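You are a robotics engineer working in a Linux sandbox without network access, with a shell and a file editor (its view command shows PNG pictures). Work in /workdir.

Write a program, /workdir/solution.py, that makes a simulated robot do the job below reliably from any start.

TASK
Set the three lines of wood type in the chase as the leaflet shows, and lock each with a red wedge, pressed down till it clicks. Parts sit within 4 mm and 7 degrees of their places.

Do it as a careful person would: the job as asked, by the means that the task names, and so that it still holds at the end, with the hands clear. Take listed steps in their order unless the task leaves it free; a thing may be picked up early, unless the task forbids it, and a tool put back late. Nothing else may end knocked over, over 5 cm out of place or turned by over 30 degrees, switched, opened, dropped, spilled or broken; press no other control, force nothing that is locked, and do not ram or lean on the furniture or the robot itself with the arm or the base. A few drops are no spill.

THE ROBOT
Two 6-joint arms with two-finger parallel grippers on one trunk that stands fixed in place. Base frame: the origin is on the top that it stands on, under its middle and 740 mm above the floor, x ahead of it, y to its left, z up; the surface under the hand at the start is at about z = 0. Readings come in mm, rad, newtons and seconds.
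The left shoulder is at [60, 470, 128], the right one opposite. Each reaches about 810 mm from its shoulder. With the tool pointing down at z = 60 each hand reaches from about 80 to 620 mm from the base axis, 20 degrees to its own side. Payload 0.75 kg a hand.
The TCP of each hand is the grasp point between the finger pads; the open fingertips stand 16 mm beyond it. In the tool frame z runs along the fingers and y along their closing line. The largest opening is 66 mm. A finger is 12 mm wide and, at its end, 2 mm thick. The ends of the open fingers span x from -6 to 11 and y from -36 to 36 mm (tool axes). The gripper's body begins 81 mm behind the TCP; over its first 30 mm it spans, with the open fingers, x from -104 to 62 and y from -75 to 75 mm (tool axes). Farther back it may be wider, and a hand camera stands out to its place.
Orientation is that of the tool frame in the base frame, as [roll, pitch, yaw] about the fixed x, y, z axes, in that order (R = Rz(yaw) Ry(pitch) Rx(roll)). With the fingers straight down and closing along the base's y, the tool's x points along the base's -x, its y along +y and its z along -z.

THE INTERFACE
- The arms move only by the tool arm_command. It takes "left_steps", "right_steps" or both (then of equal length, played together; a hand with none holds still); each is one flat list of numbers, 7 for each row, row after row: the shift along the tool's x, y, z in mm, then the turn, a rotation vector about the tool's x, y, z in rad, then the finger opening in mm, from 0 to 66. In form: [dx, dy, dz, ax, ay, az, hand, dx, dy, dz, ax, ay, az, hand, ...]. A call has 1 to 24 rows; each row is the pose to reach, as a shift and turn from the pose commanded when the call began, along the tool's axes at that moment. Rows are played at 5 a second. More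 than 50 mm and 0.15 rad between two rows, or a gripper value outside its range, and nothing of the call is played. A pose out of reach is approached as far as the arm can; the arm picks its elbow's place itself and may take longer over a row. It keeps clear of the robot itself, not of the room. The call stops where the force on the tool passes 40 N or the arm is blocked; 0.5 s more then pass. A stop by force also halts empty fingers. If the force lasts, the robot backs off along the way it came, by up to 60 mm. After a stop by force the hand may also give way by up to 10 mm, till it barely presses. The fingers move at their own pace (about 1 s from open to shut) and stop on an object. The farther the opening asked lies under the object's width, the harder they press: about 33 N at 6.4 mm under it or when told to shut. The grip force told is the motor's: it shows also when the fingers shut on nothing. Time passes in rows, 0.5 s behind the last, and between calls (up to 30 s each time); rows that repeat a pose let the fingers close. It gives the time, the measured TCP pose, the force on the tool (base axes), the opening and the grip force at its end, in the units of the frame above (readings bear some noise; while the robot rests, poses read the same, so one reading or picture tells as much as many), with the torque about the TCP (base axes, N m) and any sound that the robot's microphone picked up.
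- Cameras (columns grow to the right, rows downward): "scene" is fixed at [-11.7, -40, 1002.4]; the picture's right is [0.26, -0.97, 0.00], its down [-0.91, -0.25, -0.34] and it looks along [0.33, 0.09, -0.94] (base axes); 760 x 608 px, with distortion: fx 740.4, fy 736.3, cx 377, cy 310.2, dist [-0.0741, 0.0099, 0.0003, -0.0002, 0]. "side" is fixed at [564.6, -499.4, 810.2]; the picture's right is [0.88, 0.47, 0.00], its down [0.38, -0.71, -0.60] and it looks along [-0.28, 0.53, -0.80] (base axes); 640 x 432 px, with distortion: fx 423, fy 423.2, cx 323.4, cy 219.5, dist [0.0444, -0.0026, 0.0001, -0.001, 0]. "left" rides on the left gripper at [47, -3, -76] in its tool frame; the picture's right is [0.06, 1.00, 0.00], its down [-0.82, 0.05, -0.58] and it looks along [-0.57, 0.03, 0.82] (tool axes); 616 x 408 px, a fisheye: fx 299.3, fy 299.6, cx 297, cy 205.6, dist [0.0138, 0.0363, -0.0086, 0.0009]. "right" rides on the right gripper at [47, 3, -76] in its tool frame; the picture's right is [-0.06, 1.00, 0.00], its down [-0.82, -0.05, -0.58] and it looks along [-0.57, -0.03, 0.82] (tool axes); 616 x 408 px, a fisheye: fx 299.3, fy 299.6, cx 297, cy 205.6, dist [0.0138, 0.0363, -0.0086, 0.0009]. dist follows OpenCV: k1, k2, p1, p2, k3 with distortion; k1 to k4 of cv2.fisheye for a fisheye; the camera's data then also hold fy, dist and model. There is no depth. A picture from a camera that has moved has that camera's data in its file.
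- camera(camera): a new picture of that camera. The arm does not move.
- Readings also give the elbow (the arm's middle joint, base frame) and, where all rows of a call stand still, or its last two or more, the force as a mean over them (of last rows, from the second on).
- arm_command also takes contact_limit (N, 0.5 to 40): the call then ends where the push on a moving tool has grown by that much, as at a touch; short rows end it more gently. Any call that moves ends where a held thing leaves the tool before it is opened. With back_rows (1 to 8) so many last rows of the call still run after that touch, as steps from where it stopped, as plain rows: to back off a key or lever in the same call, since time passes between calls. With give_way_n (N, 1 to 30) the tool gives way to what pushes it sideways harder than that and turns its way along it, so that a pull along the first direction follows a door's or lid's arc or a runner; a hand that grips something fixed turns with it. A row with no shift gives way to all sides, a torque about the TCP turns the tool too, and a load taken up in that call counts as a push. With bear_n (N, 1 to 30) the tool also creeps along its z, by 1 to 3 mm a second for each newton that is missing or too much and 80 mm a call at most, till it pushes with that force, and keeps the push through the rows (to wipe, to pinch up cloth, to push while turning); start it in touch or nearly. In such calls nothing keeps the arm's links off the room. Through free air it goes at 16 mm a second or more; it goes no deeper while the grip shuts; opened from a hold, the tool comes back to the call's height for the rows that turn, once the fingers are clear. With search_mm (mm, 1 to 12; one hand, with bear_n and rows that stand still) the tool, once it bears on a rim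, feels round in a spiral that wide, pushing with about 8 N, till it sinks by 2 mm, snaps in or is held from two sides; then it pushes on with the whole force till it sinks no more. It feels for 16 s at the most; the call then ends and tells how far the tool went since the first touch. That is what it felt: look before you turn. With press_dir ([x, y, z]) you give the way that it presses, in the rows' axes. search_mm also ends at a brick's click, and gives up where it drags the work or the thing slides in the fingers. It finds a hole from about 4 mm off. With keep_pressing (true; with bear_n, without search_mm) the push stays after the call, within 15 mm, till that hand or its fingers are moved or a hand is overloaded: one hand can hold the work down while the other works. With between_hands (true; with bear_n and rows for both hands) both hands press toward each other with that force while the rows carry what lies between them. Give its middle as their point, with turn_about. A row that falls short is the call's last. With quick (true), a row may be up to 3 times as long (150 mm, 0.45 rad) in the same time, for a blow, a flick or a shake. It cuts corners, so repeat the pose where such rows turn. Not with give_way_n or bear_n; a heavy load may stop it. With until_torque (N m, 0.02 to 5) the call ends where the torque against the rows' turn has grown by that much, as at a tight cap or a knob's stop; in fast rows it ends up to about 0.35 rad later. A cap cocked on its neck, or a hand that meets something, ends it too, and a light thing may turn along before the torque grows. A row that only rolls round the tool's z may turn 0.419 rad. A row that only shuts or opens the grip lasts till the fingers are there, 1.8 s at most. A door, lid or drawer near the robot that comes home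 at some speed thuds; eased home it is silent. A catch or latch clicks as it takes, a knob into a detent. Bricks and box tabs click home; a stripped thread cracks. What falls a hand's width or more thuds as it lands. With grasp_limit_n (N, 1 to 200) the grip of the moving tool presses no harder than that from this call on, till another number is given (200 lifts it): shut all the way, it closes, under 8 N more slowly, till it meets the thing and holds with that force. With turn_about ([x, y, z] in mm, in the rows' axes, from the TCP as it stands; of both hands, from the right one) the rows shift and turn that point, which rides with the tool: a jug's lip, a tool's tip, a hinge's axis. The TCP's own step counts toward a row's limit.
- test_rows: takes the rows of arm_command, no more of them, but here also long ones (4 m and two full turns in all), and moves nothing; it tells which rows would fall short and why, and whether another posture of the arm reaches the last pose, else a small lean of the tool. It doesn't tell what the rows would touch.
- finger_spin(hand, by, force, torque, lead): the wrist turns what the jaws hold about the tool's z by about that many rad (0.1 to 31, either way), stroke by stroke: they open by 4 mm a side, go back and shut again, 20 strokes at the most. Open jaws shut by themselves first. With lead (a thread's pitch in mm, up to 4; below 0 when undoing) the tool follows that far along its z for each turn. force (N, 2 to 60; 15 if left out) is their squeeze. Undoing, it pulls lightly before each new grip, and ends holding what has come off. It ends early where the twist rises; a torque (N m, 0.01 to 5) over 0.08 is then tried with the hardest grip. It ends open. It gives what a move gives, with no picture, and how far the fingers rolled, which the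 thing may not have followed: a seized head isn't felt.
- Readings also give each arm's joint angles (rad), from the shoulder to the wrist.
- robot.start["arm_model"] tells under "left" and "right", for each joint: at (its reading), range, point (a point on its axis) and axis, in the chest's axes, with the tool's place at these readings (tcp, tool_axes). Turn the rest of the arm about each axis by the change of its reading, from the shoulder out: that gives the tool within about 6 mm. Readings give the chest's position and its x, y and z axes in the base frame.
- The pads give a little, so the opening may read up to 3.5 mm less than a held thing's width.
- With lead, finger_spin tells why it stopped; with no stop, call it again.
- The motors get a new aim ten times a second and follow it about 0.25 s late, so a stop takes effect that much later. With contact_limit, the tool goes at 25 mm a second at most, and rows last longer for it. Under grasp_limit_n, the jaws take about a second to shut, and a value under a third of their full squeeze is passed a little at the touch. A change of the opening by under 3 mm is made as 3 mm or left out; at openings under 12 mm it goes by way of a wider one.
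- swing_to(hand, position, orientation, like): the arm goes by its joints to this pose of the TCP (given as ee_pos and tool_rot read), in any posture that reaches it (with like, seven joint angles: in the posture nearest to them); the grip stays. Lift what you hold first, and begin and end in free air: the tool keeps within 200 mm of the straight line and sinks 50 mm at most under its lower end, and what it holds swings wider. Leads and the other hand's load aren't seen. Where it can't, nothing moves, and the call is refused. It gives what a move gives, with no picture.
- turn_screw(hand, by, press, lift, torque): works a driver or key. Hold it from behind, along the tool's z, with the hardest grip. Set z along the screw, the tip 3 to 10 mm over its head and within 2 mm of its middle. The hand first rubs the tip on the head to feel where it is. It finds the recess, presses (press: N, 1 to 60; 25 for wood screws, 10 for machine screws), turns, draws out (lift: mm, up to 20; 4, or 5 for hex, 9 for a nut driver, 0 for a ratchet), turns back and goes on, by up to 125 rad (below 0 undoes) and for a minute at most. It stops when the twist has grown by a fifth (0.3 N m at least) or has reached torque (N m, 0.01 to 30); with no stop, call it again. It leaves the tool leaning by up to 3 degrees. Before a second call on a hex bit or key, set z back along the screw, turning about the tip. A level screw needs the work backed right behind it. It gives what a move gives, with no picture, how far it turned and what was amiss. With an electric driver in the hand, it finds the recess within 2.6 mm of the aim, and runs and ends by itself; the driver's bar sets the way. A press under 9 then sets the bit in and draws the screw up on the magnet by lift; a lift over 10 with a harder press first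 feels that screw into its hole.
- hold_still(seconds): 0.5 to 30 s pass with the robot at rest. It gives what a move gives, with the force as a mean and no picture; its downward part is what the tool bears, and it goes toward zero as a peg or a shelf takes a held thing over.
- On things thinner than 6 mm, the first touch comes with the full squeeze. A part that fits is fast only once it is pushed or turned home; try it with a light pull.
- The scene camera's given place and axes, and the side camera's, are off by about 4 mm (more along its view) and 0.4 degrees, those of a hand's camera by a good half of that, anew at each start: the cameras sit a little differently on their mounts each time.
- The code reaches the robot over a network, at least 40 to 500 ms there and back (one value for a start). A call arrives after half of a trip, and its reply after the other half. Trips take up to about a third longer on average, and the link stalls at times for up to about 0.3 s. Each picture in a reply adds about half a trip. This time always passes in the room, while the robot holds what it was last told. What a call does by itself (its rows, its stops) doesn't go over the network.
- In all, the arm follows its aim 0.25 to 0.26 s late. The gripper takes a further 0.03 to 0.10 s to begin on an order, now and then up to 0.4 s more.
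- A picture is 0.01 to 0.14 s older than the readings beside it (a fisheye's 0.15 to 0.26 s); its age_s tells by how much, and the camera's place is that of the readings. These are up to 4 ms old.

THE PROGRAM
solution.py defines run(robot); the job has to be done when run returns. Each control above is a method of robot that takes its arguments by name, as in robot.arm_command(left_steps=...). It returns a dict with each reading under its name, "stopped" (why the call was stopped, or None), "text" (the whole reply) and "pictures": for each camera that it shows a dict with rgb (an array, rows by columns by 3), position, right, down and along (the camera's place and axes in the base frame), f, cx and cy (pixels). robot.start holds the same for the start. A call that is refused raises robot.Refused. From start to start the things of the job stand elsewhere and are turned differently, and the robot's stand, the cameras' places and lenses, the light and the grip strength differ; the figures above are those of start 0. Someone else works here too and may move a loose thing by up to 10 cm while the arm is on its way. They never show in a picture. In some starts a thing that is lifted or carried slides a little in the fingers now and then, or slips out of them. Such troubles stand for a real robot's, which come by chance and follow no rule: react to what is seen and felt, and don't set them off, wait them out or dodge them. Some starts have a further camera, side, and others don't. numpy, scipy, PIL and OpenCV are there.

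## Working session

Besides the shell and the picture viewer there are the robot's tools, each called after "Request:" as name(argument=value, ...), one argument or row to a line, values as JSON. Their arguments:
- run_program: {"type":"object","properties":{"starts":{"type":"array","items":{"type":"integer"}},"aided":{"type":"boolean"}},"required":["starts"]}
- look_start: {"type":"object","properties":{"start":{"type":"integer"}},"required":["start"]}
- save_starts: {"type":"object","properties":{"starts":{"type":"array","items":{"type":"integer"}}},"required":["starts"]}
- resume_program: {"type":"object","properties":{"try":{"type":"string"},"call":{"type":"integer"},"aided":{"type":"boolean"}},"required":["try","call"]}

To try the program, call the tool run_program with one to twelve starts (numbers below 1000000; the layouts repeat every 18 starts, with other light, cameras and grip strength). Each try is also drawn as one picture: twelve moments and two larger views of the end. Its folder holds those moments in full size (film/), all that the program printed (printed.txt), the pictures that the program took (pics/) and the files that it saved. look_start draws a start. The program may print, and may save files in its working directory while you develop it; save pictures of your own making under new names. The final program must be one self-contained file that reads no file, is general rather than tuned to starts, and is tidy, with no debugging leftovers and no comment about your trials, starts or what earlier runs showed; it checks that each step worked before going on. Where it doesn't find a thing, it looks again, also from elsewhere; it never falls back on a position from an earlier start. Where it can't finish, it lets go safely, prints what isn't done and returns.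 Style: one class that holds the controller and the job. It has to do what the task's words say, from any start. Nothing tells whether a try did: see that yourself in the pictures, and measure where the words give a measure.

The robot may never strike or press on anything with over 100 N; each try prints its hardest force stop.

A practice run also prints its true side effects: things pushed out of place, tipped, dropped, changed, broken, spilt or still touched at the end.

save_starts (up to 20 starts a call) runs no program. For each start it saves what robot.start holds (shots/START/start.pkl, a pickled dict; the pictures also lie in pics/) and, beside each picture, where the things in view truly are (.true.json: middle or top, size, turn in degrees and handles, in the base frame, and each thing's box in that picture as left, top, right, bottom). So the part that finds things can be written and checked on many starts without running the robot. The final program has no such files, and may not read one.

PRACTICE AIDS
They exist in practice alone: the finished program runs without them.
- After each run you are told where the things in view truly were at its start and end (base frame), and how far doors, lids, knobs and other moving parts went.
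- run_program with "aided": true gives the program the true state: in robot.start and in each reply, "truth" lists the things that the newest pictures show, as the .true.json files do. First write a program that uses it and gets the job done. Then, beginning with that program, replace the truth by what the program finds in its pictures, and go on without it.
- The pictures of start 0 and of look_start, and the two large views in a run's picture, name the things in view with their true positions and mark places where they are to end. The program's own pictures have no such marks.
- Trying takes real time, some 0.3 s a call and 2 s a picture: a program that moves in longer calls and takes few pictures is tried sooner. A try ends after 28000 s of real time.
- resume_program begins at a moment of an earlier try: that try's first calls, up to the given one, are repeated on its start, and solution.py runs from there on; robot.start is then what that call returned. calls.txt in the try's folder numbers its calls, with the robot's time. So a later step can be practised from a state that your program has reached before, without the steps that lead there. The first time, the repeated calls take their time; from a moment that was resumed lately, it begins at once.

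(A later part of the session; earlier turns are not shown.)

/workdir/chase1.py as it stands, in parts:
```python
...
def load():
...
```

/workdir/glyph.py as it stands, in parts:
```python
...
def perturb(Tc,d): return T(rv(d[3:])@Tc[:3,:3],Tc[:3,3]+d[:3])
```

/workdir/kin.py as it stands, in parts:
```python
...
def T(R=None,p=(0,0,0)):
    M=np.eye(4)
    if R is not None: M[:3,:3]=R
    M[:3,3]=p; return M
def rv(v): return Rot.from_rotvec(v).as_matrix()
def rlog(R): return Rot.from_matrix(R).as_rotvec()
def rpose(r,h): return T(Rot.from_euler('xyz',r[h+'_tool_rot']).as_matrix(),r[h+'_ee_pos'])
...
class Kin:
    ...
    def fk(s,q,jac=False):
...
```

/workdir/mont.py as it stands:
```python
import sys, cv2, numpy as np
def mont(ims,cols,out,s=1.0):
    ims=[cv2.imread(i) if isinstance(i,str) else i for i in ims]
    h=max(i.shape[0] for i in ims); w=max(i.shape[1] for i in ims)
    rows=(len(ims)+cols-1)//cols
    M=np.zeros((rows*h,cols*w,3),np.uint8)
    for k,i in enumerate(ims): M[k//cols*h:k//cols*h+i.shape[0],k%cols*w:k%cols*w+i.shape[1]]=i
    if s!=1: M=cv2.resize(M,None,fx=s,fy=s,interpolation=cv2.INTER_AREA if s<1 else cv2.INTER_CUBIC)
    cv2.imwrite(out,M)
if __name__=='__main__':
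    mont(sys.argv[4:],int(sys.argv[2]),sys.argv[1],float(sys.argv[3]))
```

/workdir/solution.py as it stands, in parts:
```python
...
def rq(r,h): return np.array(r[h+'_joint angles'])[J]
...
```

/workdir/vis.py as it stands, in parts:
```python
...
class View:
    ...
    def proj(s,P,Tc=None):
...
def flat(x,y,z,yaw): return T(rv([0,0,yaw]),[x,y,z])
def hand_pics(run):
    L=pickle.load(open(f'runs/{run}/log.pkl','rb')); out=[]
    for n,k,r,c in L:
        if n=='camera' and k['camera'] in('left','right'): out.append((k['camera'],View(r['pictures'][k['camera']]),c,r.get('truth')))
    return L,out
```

View /workdir/tmp/a.png

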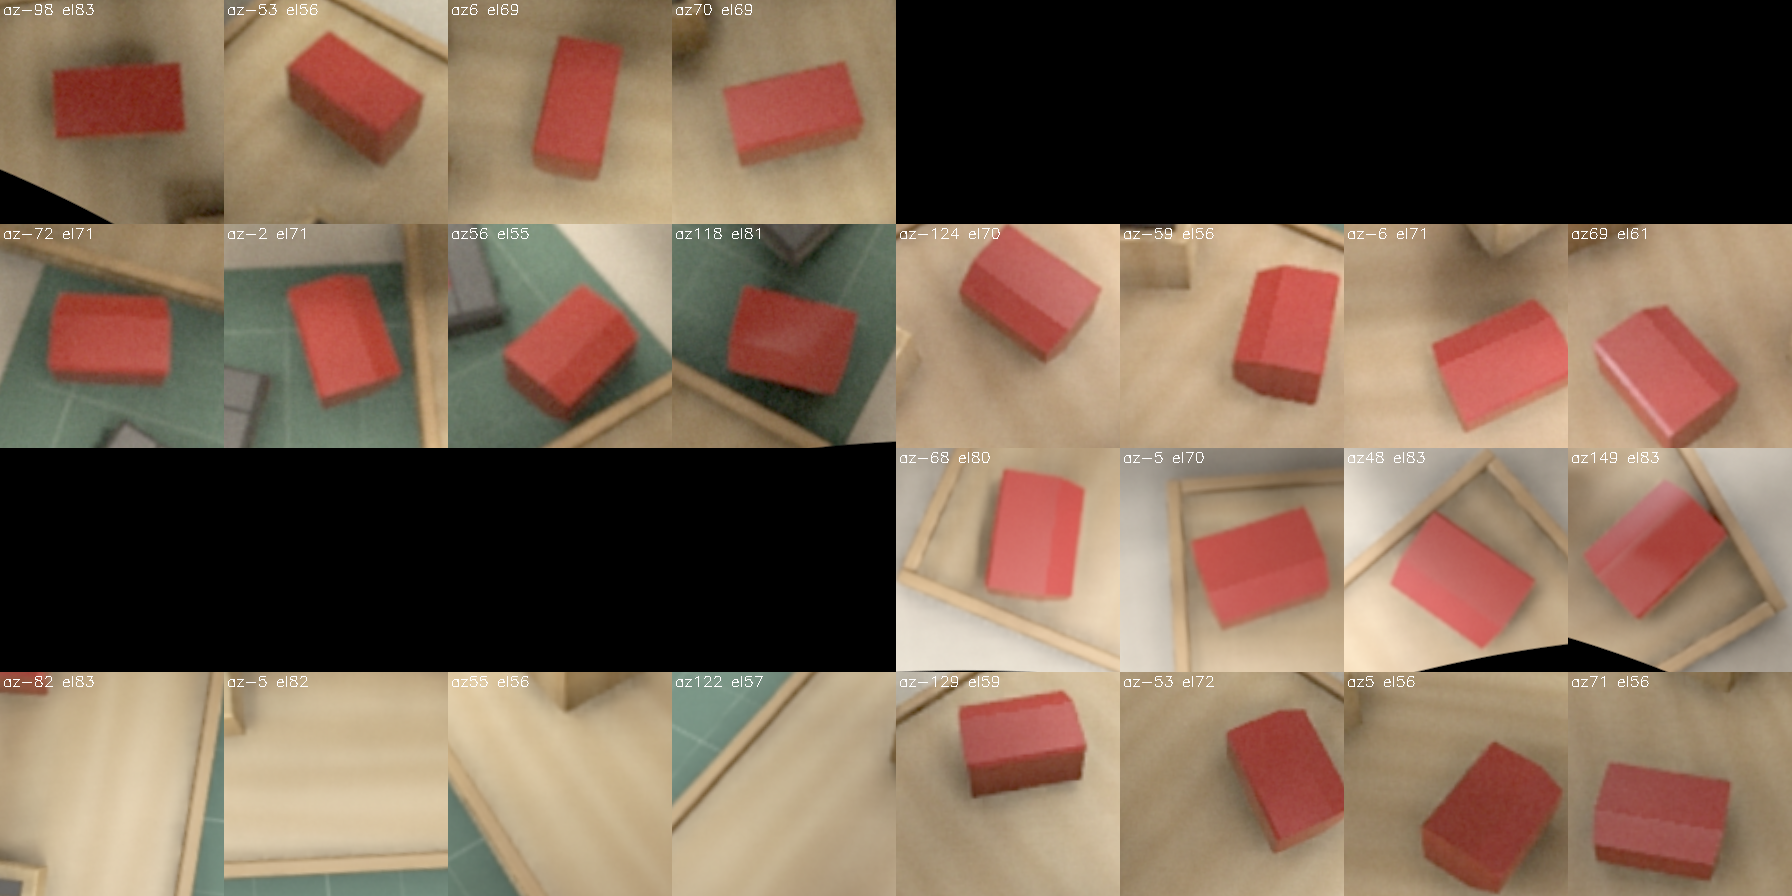

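```bash
cd /workdir; cat > ident2.py <<'EOF'
from glyph import *
from scipy.optimize import least_squares
np.set_printoptions(precision=1,suppress=True,linewidth=200)
O=pickle.load(open('tmp/ident.pkl','rb'))
def grav(K,q):
    a=q[1]; b=q[1]+q[2]
    # rough gravity torques (N m) from horizontal lever arms
    A,Jc=K.fk(q,True); r1=306*np.sin(a+.197); r2=300*np.sin(b); r3=200*np.sin(b+q[4])*np.cos(q[3])
    t4=.6*r3*.5*9.81e-3; t2=t4+(1.2*r2*.5+1.0*r2)*9.81e-3; t1=t2+(2.7*r1)*9.81e-3
    return np.array([0,t1,t2,0,t4,0])
def model(K,r,x,use):
    q=r['q']+x[:6]+x[12:18]*grav(K,r['q'])*use[0]+x[18:24]*r['sgn']*use[1]+x[33:39]*(r['q']-[.7,.4,1.3,0,1.4,.7])*use[3]
    A=K.fk(q)@np.linalg.inv(K.fk(r['q']))@r['R']
    A=perturb(A,x[27:33]*use[2]*[1,1,1,0,0,0])@T(rv(x[30:33]*use[2]))
    return A@perturb(r['mount'],x[6:12])
SIG=np.r_[[.03,.03,.03,.05,.05,.05],[2.5]*3,[.005]*3,[.004]*6,[.005]*6,.3,.3,.005,[4]*3,[.03]*3,[.01]*6]
def resid(K,rows,x,use,raw=False):
    out=[]
    for r in rows:
        Tc=model(K,r,x,use)
        if r['near']: Tc=r['Fc']@flat(x[24],x[25],0,x[26])@np.linalg.inv(r['Fc'])@Tc
        A=Tc@np.linalg.inv(r['mount']); B=r['Tc']@np.linalg.inv(r['mount'])
        d=np.r_[A[:3,3]-B[:3,3],rlog(A[:3,:3]@B[:3,:3].T)]
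        out.append(d if raw else r['W']@d)
    return np.array(out)
for key,(am,cp,rows) in O.items():
    K=Kin({'arm_model':am,'chest position':cp},key[1])
    for r in rows: r['W']=np.linalg.inv(np.linalg.cholesky(np.linalg.inv(r['H'])+np.diag(np.array([.3,.3,.3,.002,.002,.002])**2)))
    s=''
    for use in[(0,0,0,0),(1,0,0,0),(0,1,0,0),(0,0,1,0),(0,0,0,1),(1,1,1,1)]:
        f=least_squares(lambda x:np.r_[resid(K,rows,x*SIG,use).ravel(),x],np.zeros(len(SIG)),loss='soft_l1'); x=f.x*SIG
        s+=' %5.1f'%(2*f.cost/len(rows))
    d=resid(K,[r for r in rows if r['near']] or rows,x,use,True)
    print(key,len(rows),s,'| rms',np.sqrt((d**2).mean(0))*[1,1,1,57,57,57]); print('     off',x[:6]*1e3,'mount',x[6:9],'grav',x[[13,14,16]]*1e3,'bl',x[18:24]*1e3,'tool',x[27:30],x[30:33]*1e3,'gain',x[33:39]*1e3)
EOF
time python3 ident2.py
```

```text
('004_start1', 'right') 14    5.7   5.4   5.1   1.8   5.2   1.5 | rms [0.2 0.1 0.2 0.1 0.1 0. ]
     off [ 19.8  -1.6  -9.1 -70.7 -27.9  22. ] mount [-4.6  2.1 -0.3] grav [ 1.3 -0.2  0.1] bl [-0.1 -0.1 -0.2 -0.8  0.1  0. ] tool [-6.3  4.9 -0.3] [-3.5 -6.9  7.5] gain [-0.5 -3.   2.3  0.1 -3.7  1. ]
('004_start1', 'left') 14    9.4   7.3   8.7   5.9   5.7   3.8 | rms [0.2 0.3 1.  0.2 0.1 0. ]
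     off [ -5.1  24.7   5.2   8.6 -25.9 -34.4] mount [-0.7  1.  -0.3] grav [-2.  -2.4 -0.2] bl [-0.1 -0.9  0.1  1.7  0.5 -0. ] tool [-4.9  1.   1.4] [ 1.2 -4.7 10.9] gain [ 2.3 23.1  5.  -0.2  2.3  0.2]
('004_start2', 'right') 14    2.2   2.1   1.8   1.8   1.7   1.4 | rms [0.1 0.3 0.4 0.1 0.1 0. ]
     off [ 14.    4.4  -8.3 -42.4  -6.8  67.4] mount [-2.  -4.3 -0.3] grav [ 0.2  0.8 -0. ] bl [ 0.1 -0.3 -0.2  0.4  0.7 -0. ] tool [-1.4 -0.2  1.2] [-3.  -3.7 16.5] gain [-4.3 -0.6  0.4  0.1 -5.3  0.8]
('004_start2', 'left') 16    3.6   3.2   3.1   3.0   2.4   1.9 | rms [0.3 0.5 0.2 0.2 0.2 0. ]
     off [ -1.1  -1.  -16.6   4.9  11.2 -26.6] mount [ 5.   1.1 -0.2] grav [ 1.7 -0.8  0.1] bl [-0.1 -0.3 -0.4  0.9  0.5 -0.2] tool [-2.3  1.3  0.4] [-0.3 -1.4  8.8] gain [-9.8 -2.6  5.9  0.5 -4.8 -0.6]
('005_start0', 'right') 17    4.3   3.8   4.2   4.2   3.6   2.6 | rms [0.7 0.3 0.4 0.2 0.3 0. ]
     off [  0.2 -20.6  -4.6  -0.6  -0.3   6.7] mount [ 0.5  0.9 -1. ] grav [3.1 0.4 0.3] bl [-0.1 -0.5 -0.3 -0.3 -0.1  0. ] tool [-0.8 -1.8 -0.1] [-1.5 -0.3  2.4] gain [ -7.6 -12.5   2.7   1.2   2.6   0.6]
('005_start0', 'left') 8    7.5   5.4   6.1   1.7   4.6   1.6 | rms [0.9 2.6 1.  1.1 0.4 0. ]
     off [ -5.  -10.3  10.    7.7 -56.6  11.8] mount [0.6 1.5 0.2] grav [ 0.1 -0.5 -0.1] bl [-0.1  0.1 -0.1  0.6  0.1  0.2] tool [-11.6  -1.1  -0.2] [-3.1 -4.5 -4.1] gain [ 0.7  2.5 -0.5  0.  -0.5  0.1]
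('005_start3', 'right') 16    3.5   3.4   3.2   3.0   3.0   2.2 | rms [0.3 0.5 0.3 0.2 0.2 0. ]
     off [ 13.6  -2.3 -19.5 -44.9   5.7 -26. ] mount [ 2.   1.  -1.7] grav [1.4 2.  0.4] bl [-0.6 -0.  -0.2 -0.3  0.4  0.5] tool [-1.3  1.7  0. ] [ 1.9 -4.  -8.6] gain [-1.  -7.3  2.9  4.8 -3.6 -0.7]
('005_start3', 'left') 15    1.2   1.1   1.1   1.0   1.0   0.7 | rms [1.1 1.2 2.1 0.5 0.5 0.2]
     off [-10.1  -1.8  -1.2  32.9  12.9 -15.4] mount [ 0.   1.7 -0.7] grav [ 0.6 -1.8  0. ] bl [-0.2 -0.3 -0.6  0.1 -0.9 -0.4] tool [1.1 1.2 1.7] [-3.6 -2.7  5.4] gain [ 1.1  1.9  4.8 -0.1 -4.4  1.8]
('005_start4', 'right') 8    4.5   3.8   4.2   1.9   3.4   1.6 | rms [0.  0.1 0.3 0.1 0.  0.1]
     off [-12.6  -9.9 -15.   33.3 -19.8  29.6] mount [ 1.6  2.  -0.4] grav [1.  1.1 0.1] bl [-0.2 -1.1 -1.2  0.4 -0.7 -1.3] tool [-5.6 -0.6 -0.2] [ 0.3 -7.9  9.7] gain [ 2.6 -2.4  2.7  0.2 -2.7  0.6]
('005_start4', 'left') 10    1.9   1.8   0.8   0.6   0.9   0.5 | rms [1.9 2.4 0.7 0.7 0.5 0.1]
     off [-11.    2.    2.4  29.8 -22.8 -17.4] mount [-0.   1.5 -0.3] grav [-0.3  0.1  0.1] bl [-0.6  0.5 -0.3 -1.3 -0.2 -0.5] tool [-2.6 -0.1  0.2] [0.4 3.2 6.1] gain [ 0.1 -0.1 -1.5 -0.8 -1.6 -0.2]
('005_start9', 'right') 11    2.8   2.4   2.2   0.8   1.3   0.6 | rms [0.6 0.7 0.5 0.3 0.2 0.1]
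     off [  7.6   1.    3.6 -27.4  23.4 -27.9] mount [-0.   0.6 -0.6] grav [-0.4  0.2  0.2] bl [-0.3 -0.  -0.1 -0.4  0.  -0. ] tool [5.8 1.  1.4] [-2.2  1.6 -9.2] gain [-4.  -0.8 -2.2  0.5 -3.4 -0.3]
('005_start9', 'left') 12    1.4   1.2   1.0   1.0   1.1   0.7 | rms [1.6 1.2 0.8 0.5 0.7 0.4]
     off [-8.8 13.1  2.2 14.5 15.3 23.6] mount [-1.8 -0.5 -0.3] grav [-0.4 -1.4  0. ] bl [ 0.3 -0.9 -0.3  0.  -0.5 -0.4] tool [1.5 1.2 0.6] [-4.3 -2.6 -8. ] gain [-4.6 -1.1 -1.2 -0.1  0.5  0.6]
real	3m13.377s
user	3m13.224s
sys	0m0.039s
```

```bash
cd /workdir
cat > t4.py <<'EOF'
from pnp import *
from mont import mont
ims=[]
for run in['005_start0','005_start3']:
  L,P=hand_pics(run)
  for h,v,r,tr in P[:4]:
    w=r[h+'_gripper_width']; R=rpose(r,h); im=cv2.resize((255*(v.rgb[100:260,170:430,::-1]/255)**.5).astype(np.uint8),None,fx=1.8,fy=1.8,interpolation=cv2.INTER_CUBIC)
    for x in(-6,6):
        for y in(-w/2,w/2):
            for z in (16,0):
                u=(v.proj(R[:3,:3]@[x,y,z]+R[:3,3])-[170,100]+.5)*1.8; cv2.circle(im,tuple(u.astype(int)),2,(0,0,255) if z else (255,0,0),-1)
    cv2.putText(im,'%.1f'%w,(2,14),0,.5,(0,0,0)); ims.append(im)
L,P=hand_pics('005_start0')
a=np.hstack([cv2.resize((255*(P[i][1].rgb[...,::-1]/255)**.5).astype(np.uint8),(468,310)) for i in range(4)])
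mont(ims,4,'tmp/a.png'); cv2.imwrite('tmp/a.png',np.vstack([cv2.imread('tmp/a.png'),a]))
EOF
python3 t4.py
```

```text
(no output)
```

View /workdir/tmp/a.png

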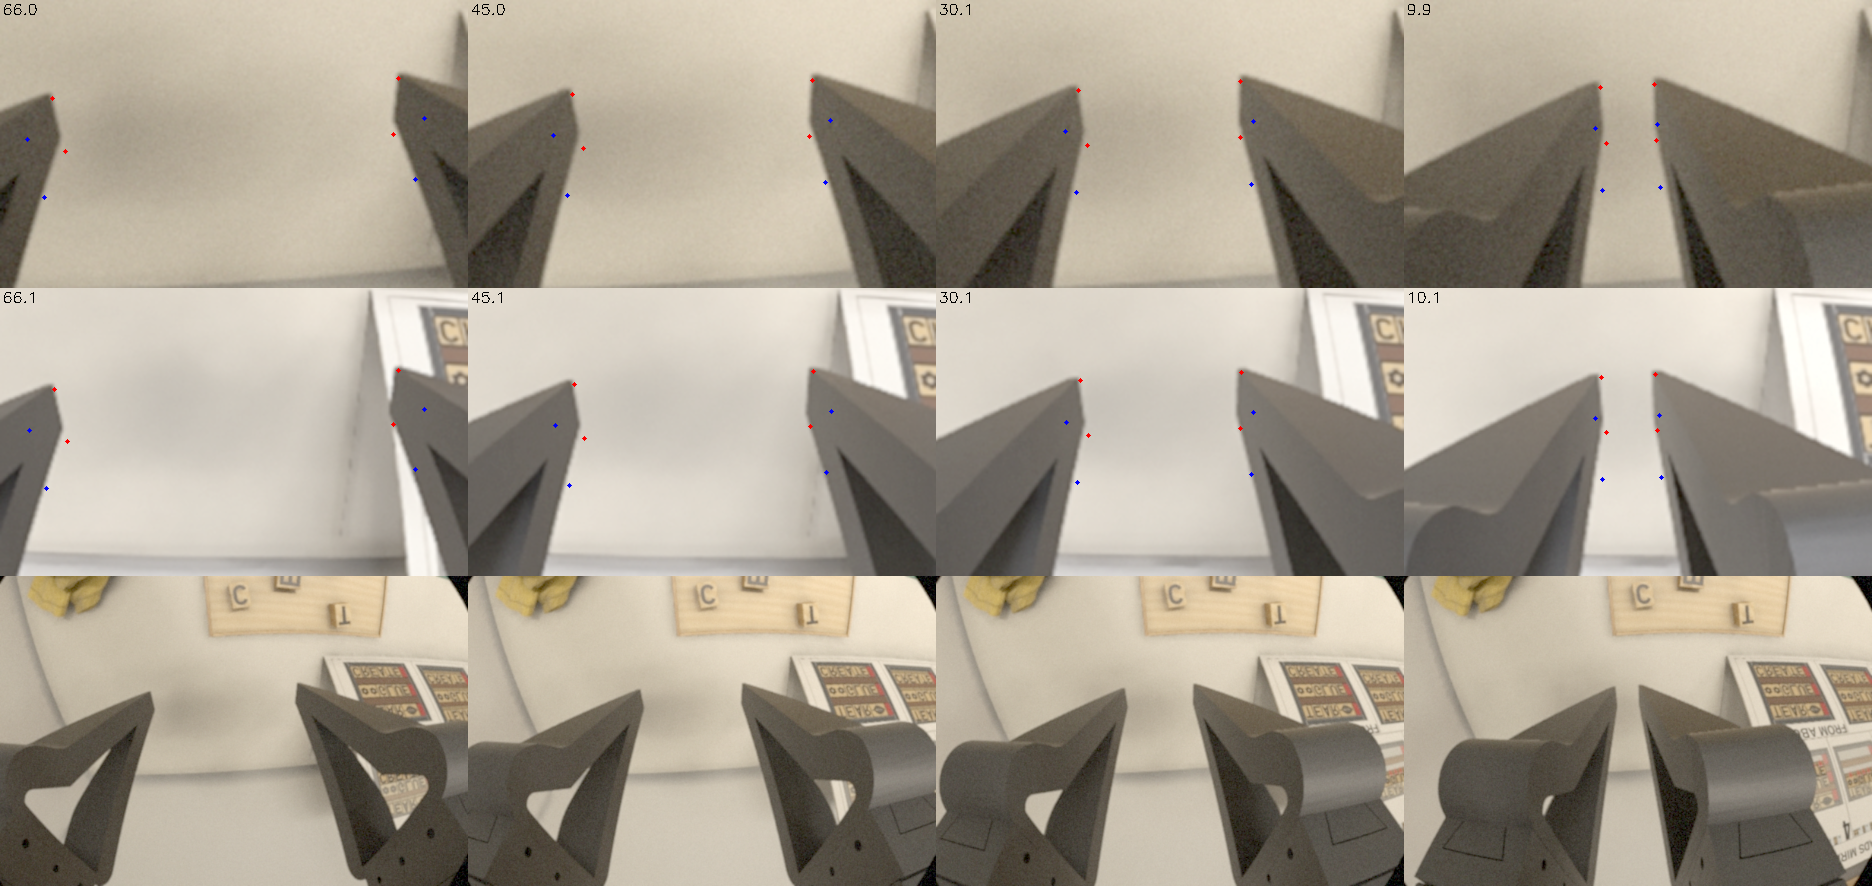

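```bash
cd /workdir
cat > fr.py <<'EOF'
from vis import *
import json
np.set_printoptions(precision=1,suppress=True,linewidth=200)
Rz=lambda a:rv([0,0,a]); Ry=lambda a:rv([0,a,0])
U,Fo,H,OFF=305.94,300,200,.1974
def ik(G,sh):
    w=G[:3,3]-H*G[:3,2]-sh; a1=np.arctan2(w[1],w[0]); r=np.hypot(w[0],w[1]); d=np.hypot(r,w[2])
    c=(d*d-U*U-Fo*Fo)/(2*U*Fo)
    if c>1: return None
    e=np.arccos(c); a2=np.arctan2(r,w[2])-np.arctan2(Fo*np.sin(e),U+Fo*c)-OFF; a3=e+OFF
    R=(Rz(a1)@Ry(a2+a3)).T@G[:3,:3]
    return np.array([a1,a2,a3,np.arctan2(R[1,2],R[0,2]),np.arccos(R[2,2]),np.arctan2(R[2,1],-R[2,0])])
SH={'left':np.array([60,470,128.]),'right':np.array([60,-470,128.])}
def lev(q):
    r1=U*np.sin(q[1]+OFF); r2=Fo*np.sin(q[1]+q[2]); r3=H*np.sin(q[1]+q[2]+q[4]); return r1/1000,r2/1000,r3/1000
if __name__=='__main__':
  for run in ['003_start0','004_start1','004_start2','005_start3','005_start0']:
    if run[:3]=='003': continue
    L=pickle.load(open(f'runs/{run}/log.pkl','rb'))
    for h in('right','left'):
        rows=[]; qp=ik(rpose(L[0][2],h),SH[h]); cp=qp
        for n,k,r,c in L:
            if n!='arm_command' or h+'_steps' not in k: continue
            if 'out of reach' in r['text']: break
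            q=ik(rpose(r,h),SH[h]); qc=ik(c[h],SH[h]); rows.append(np.r_[q,qc-q,q-qp,qc-cp,lev(q)]); qp=q; cp=qc
        A=np.array(rows); s=''
        if h=='right' and run=='004_start1': print(q,rq(r,h))
        for j in range(6):
            m=(abs(A[:,12+j])>(.004 if run[:3]=='004' else .02))&(A[:,12+j]*A[:,18+j]>0); sg=np.sign(A[m,12+j]); y=A[m,6+j]*1e3
            g=A[m,24]+.45*A[m,25]-.3
            X=np.c_[sg*0+1,sg] if j!=1 else np.c_[sg*0+1,sg,g,g*sg]
            if m.sum()<5: s+=' | --'; continue
            c=np.linalg.lstsq(X,y,rcond=None)[0]; s+=' | %s ~%.1f'%(c,np.std(y-X@c))
        print(run,h[0],len(A),s)
  from devlib import *
  LINES=[['T','E','A','R','leaf'],['flower','G','L','U','E'],list('CREATE')]
  for s in range(18):
    ch=[t for t in json.load(open(f'shots/{s}/pics/000_scene.true.json'))['things'] if 'chase' in t['name']][0]; C=flat(*ch['centre'][:2],0,np.radians(ch['yaw'])); out=''
    for i,l in enumerate(LINES):
        x=74.5
        for k in l+['w']:
            w=16 if k=='w' else 44 if len(k)>1 else 22; x-=w; o=''
            for h in SH:
                best='--'
                for t in range(0,36,5):
                    for sg in(1,-1):
                        G=C@T(None,[x+w/2,49.2*(1-i),56])@T(Ry(np.pi+sg*np.radians(t)))@T(None,[0,0,-16]); q=ik(G,SH[h])
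                        if q is not None and q[2]>.5 and best=='--': best='%2d'%t
                o+=best+'/'
            out+=o[:-1]+' '
        out+='| '
    print('%2d'%s,out)
EOF
python3 fr.py
```

```text
[1.  0.9 0.7 0.  1.6 0.9] [1.  1.1 0.3 0.  1.8 0.9]
004_start1 r 221  | [1.8 2.8] ~1.7 | [ -7.1  18.7 -61.8  38.9] ~2.4 | [0.5 7. ] ~3.6 | -- | [-1.6  4.1] ~2.8 | [2.8 3.8] ~2.7
004_start1 l 19  | [-1.2  3.1] ~4.3 | [ -7.3  15.1 -53.7 -16.6] ~4.0 | [1.4 4.1] ~7.0 | -- | [-0.4  3.3] ~5.8 | [1. 5.] ~8.3
004_start2 r 223  | [2. 3.] ~2.4 | [ -5.   19.3 -62.3  23.6] ~4.6 | [-1.9  6.6] ~3.7 | -- | [0.6 2.9] ~2.6 | [1.3 3. ] ~3.8
004_start2 l 37  | [-1.8  2. ] ~3.3 | [-12.8  19.3 -60.8  32.8] ~3.3 | [1.9 9.6] ~5.5 | [ 1.  -4.2] ~2.3 | [-1.5  4.9] ~5.2 | [-3.6  4.2] ~5.2
005_start3 r 48  | [1.5 1.9] ~4.3 | [-10.9  20.3 -70.5  19.9] ~4.9 | [3.5 6.4] ~6.7 | [1.4 2.3] ~1.5 | [-2.3  3.5] ~4.6 | [1.1 4.9] ~4.2
005_start3 l 15  | [-5.4 -0.5] ~6.8 | [ -3.8  18.5 -51.3  16.6] ~2.6 | [-4.3  9.5] ~3.6 | -- | [1.  2.3] ~4.3 | [-4.9  0. ] ~6.5
005_start0 r 25  | [ 6.3 -0.4] ~9.1 | [ -7.3  18.8 -58.6  26.9] ~3.5 | [2.5 7.9] ~6.8 | -- | [-1.1  1.5] ~4.4 | [7.9 4. ] ~8.5
005_start0 l 15  | [-1.5  1.9] ~1.9 | [ -7.4  17.5 -50.7  27.6] ~1.7 | [-1.6  7.6] ~2.3 | -- | [2.8 3.7] ~2.5 | [-1.2  2.7] ~3.3
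 0  0/ 0  0/ 0  0/ 0  0/ 0  0/ 0  0/ 0 |  0/ 0  0/ 0  0/ 0  0/ 0  0/ 0  0/ 0 |  0/--  0/--  0/--  0/--  0/--  0/--  0/-- | 
 1  0/--  0/35  0/25  0/20  0/15  0/ 5 | 10/15  0/10  0/ 0  0/ 0  0/ 0  0/ 0 | 30/ 5 25/ 0 20/ 0 15/ 0 10/ 0  5/ 0  0/ 0 | 
 2  0/ 5  0/ 0  0/ 0  0/ 0  0/ 0  0/ 0 |  0/10  0/ 0  0/ 0  0/ 0  0/ 0  0/ 0 |  0/20  0/15  0/10  0/ 5  0/ 0  0/ 0  5/ 0 | 
 3 --/ 0 35/ 0 30/ 0 25/ 0 15/ 5 10/10 | 30/ 0 25/ 0 15/ 0 10/ 0  5/ 0  0/ 0 | 25/ 0 20/ 0 15/ 0 10/ 0  5/ 0  0/ 0  0/ 0 | 
 4 15/ 0 10/ 5  5/10  0/15  0/25  0/30 |  5/ 0  0/ 0  0/ 5  0/10  0/15  0/20 |  5/ 0  0/ 0  0/ 0  0/ 0  0/ 0  0/ 5  0/10 | 
 5 25/ 0 30/ 0 35/ 0 --/ 0 --/ 0 --/ 0 |  0/ 0 10/ 0 15/ 0 20/ 0 25/ 0 30/ 0 |  0/ 0  0/ 0  0/ 0  0/ 0  5/ 0 10/ 0 15/ 5 | 
 6  0/ 0  0/ 0  0/ 0  0/ 0  0/ 0  0/ 0 |  0/ 0  0/ 0  0/ 0  0/ 5  0/10  0/15 |  0/--  0/--  0/--  0/--  0/--  0/--  0/-- | 
 7 25/ 0 20/ 0 15/ 0  5/ 0  0/ 0  0/ 5 | 15/ 0  5/ 0  0/ 0  0/ 0  0/ 0  0/ 0 | 15/ 0  5/ 0  0/ 0  0/ 0  0/ 0  0/ 0  0/ 0 | 
 8  0/10  0/ 0  0/ 0  0/ 0  0/ 0  0/ 0 |  0/ 5  0/ 0  0/ 0  0/ 0  0/ 0  0/ 0 |  0/10  0/ 5  0/ 0  0/ 0  0/ 0  0/ 0  0/ 0 | 
 9  0/ 0  0/ 0  0/ 0  0/ 0  0/ 0  0/ 0 |  0/ 0  0/ 0  0/ 0  0/ 0  0/ 5  0/10 |  0/ 5  0/10  0/15  0/20  0/25  0/30  0/35 | 
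10  0/--  0/--  0/35  0/30  0/25  0/15 |  0/20  0/10  0/ 5  0/ 0  0/ 0  0/ 0 | 20/ 5 15/ 0 10/ 0  0/ 0  0/ 0  0/ 0  0/ 0 | 
11 20/ 0 15/ 0 10/ 0  5/ 5  0/15  0/20 | 10/ 0  5/ 0  0/ 0  0/ 0  0/ 5  0/10 | 10/ 0  5/ 0  0/ 0  0/ 0  0/ 0  0/ 0  0/ 5 | 
12  0/15  0/10  0/ 5  0/ 0  0/ 0  0/ 0 |  0/20  0/10  0/ 5  0/ 0  0/ 0  0/ 0 |  0/30  0/25  0/20  0/10  0/ 5  0/ 0  5/ 0 | 
13  0/15  0/10  0/ 5  0/ 0  0/ 0  0/ 0 |  0/10  0/ 0  0/ 0  0/ 0  0/ 0  0/ 0 |  0/10  0/ 5  0/ 0  0/ 0  0/ 0  0/ 0  0/ 0 | 
14  0/ 0  0/ 0  0/ 0  0/ 0  5/ 0 15/ 0 |  0/ 0  5/ 0 10/ 0 15/ 0 20/ 0 25/ 0 | 10/ 0 15/ 0 20/ 0 25/ 0 35/ 0 --/ 0 --/ 0 | 
15  0/ 0  0/ 0  0/ 0  0/ 0  0/ 0  0/ 0 |  0/ 0  0/ 0  0/ 0  0/ 0  0/10  0/15 |  0/ 0  0/ 0  0/ 5  0/10  0/15  0/20  0/25 | 
16  0/ 0  0/ 0  0/ 0  0/ 0  0/10  0/15 |  0/ 0  0/ 0  0/ 0  0/ 0  0/ 5  0/10 |  0/ 0  0/ 0  0/ 0  0/ 0  0/ 0  0/ 0  0/ 0 | 
17  0/ 0  0/ 0  0/ 0  0/ 0  0/ 0  0/ 0 |  0/ 0  0/ 0  0/ 0  0/ 0  0/ 5  0/10 |  0/--  0/--  0/--  0/--  0/--  0/--  0/-- | 
```

```bash
cd /workdir; ls -la; wc -l *.py
```

```text
total 108
drwxr-xr-x  7 agent agent 4096 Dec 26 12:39 .
drwxr-xr-x 22 root  root  4096 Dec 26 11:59 ..
-rw-r--r--  1 agent agent  791 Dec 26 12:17 chase0.py
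-rw-r--r--  1 agent agent 4882 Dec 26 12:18 chase1.py
-rw-r--r--  1 agent agent 1264 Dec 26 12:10 devlib.py
-rw-r--r--  1 agent agent 2665 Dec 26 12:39 fr.py
-rw-r--r--  1 agent agent 3575 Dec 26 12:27 glyph.py
-rw-r--r--  1 agent agent 2800 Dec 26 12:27 ident.py
-rw-r--r--  1 agent agent 2017 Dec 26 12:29 ident2.py
-rw-r--r--  1 agent agent 1506 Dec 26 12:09 kin.py
-rw-r--r--  1 agent agent  583 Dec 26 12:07 mont.py
drwxr-xr-x  2 agent agent 4096 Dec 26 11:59 pics
-rw-r--r--  1 agent agent 1013 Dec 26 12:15 plot.py
-rw-r--r--  1 agent agent 2731 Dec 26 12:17 pnp.py
drwxr-xr-x 10 agent agent 4096 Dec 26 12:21 runs
drwxr-xr-x 20 agent agent 4096 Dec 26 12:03 shots
-rw-r--r--  1 agent agent 7112 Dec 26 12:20 solution.py
drwxr-xr-x  3 agent agent 4096 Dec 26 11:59 start0
-rw-r--r--  1 agent agent  782 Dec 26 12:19 t1.py
-rw-r--r--  1 agent agent 1328 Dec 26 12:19 t2.py
-rw-r--r--  1 agent agent 1156 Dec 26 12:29 t3.py
-rw-r--r--  1 agent agent  811 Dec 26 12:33 t4.py
drwxr-xr-x  2 agent agent 4096 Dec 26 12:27 tmp
-rw-r--r--  1 agent agent 2146 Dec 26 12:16 vis.py
   14 chase0.py
   78 chase1.py
   24 devlib.py
   52 fr.py
   59 glyph.py
   48 ident.py
   34 ident2.py
   35 kin.py
   11 mont.py
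   16 plot.py
   48 pnp.py
  133 solution.py
   15 t1.py
   22 t2.py
   19 t3.py
   15 t4.py
   37 vis.py
  660 total
```

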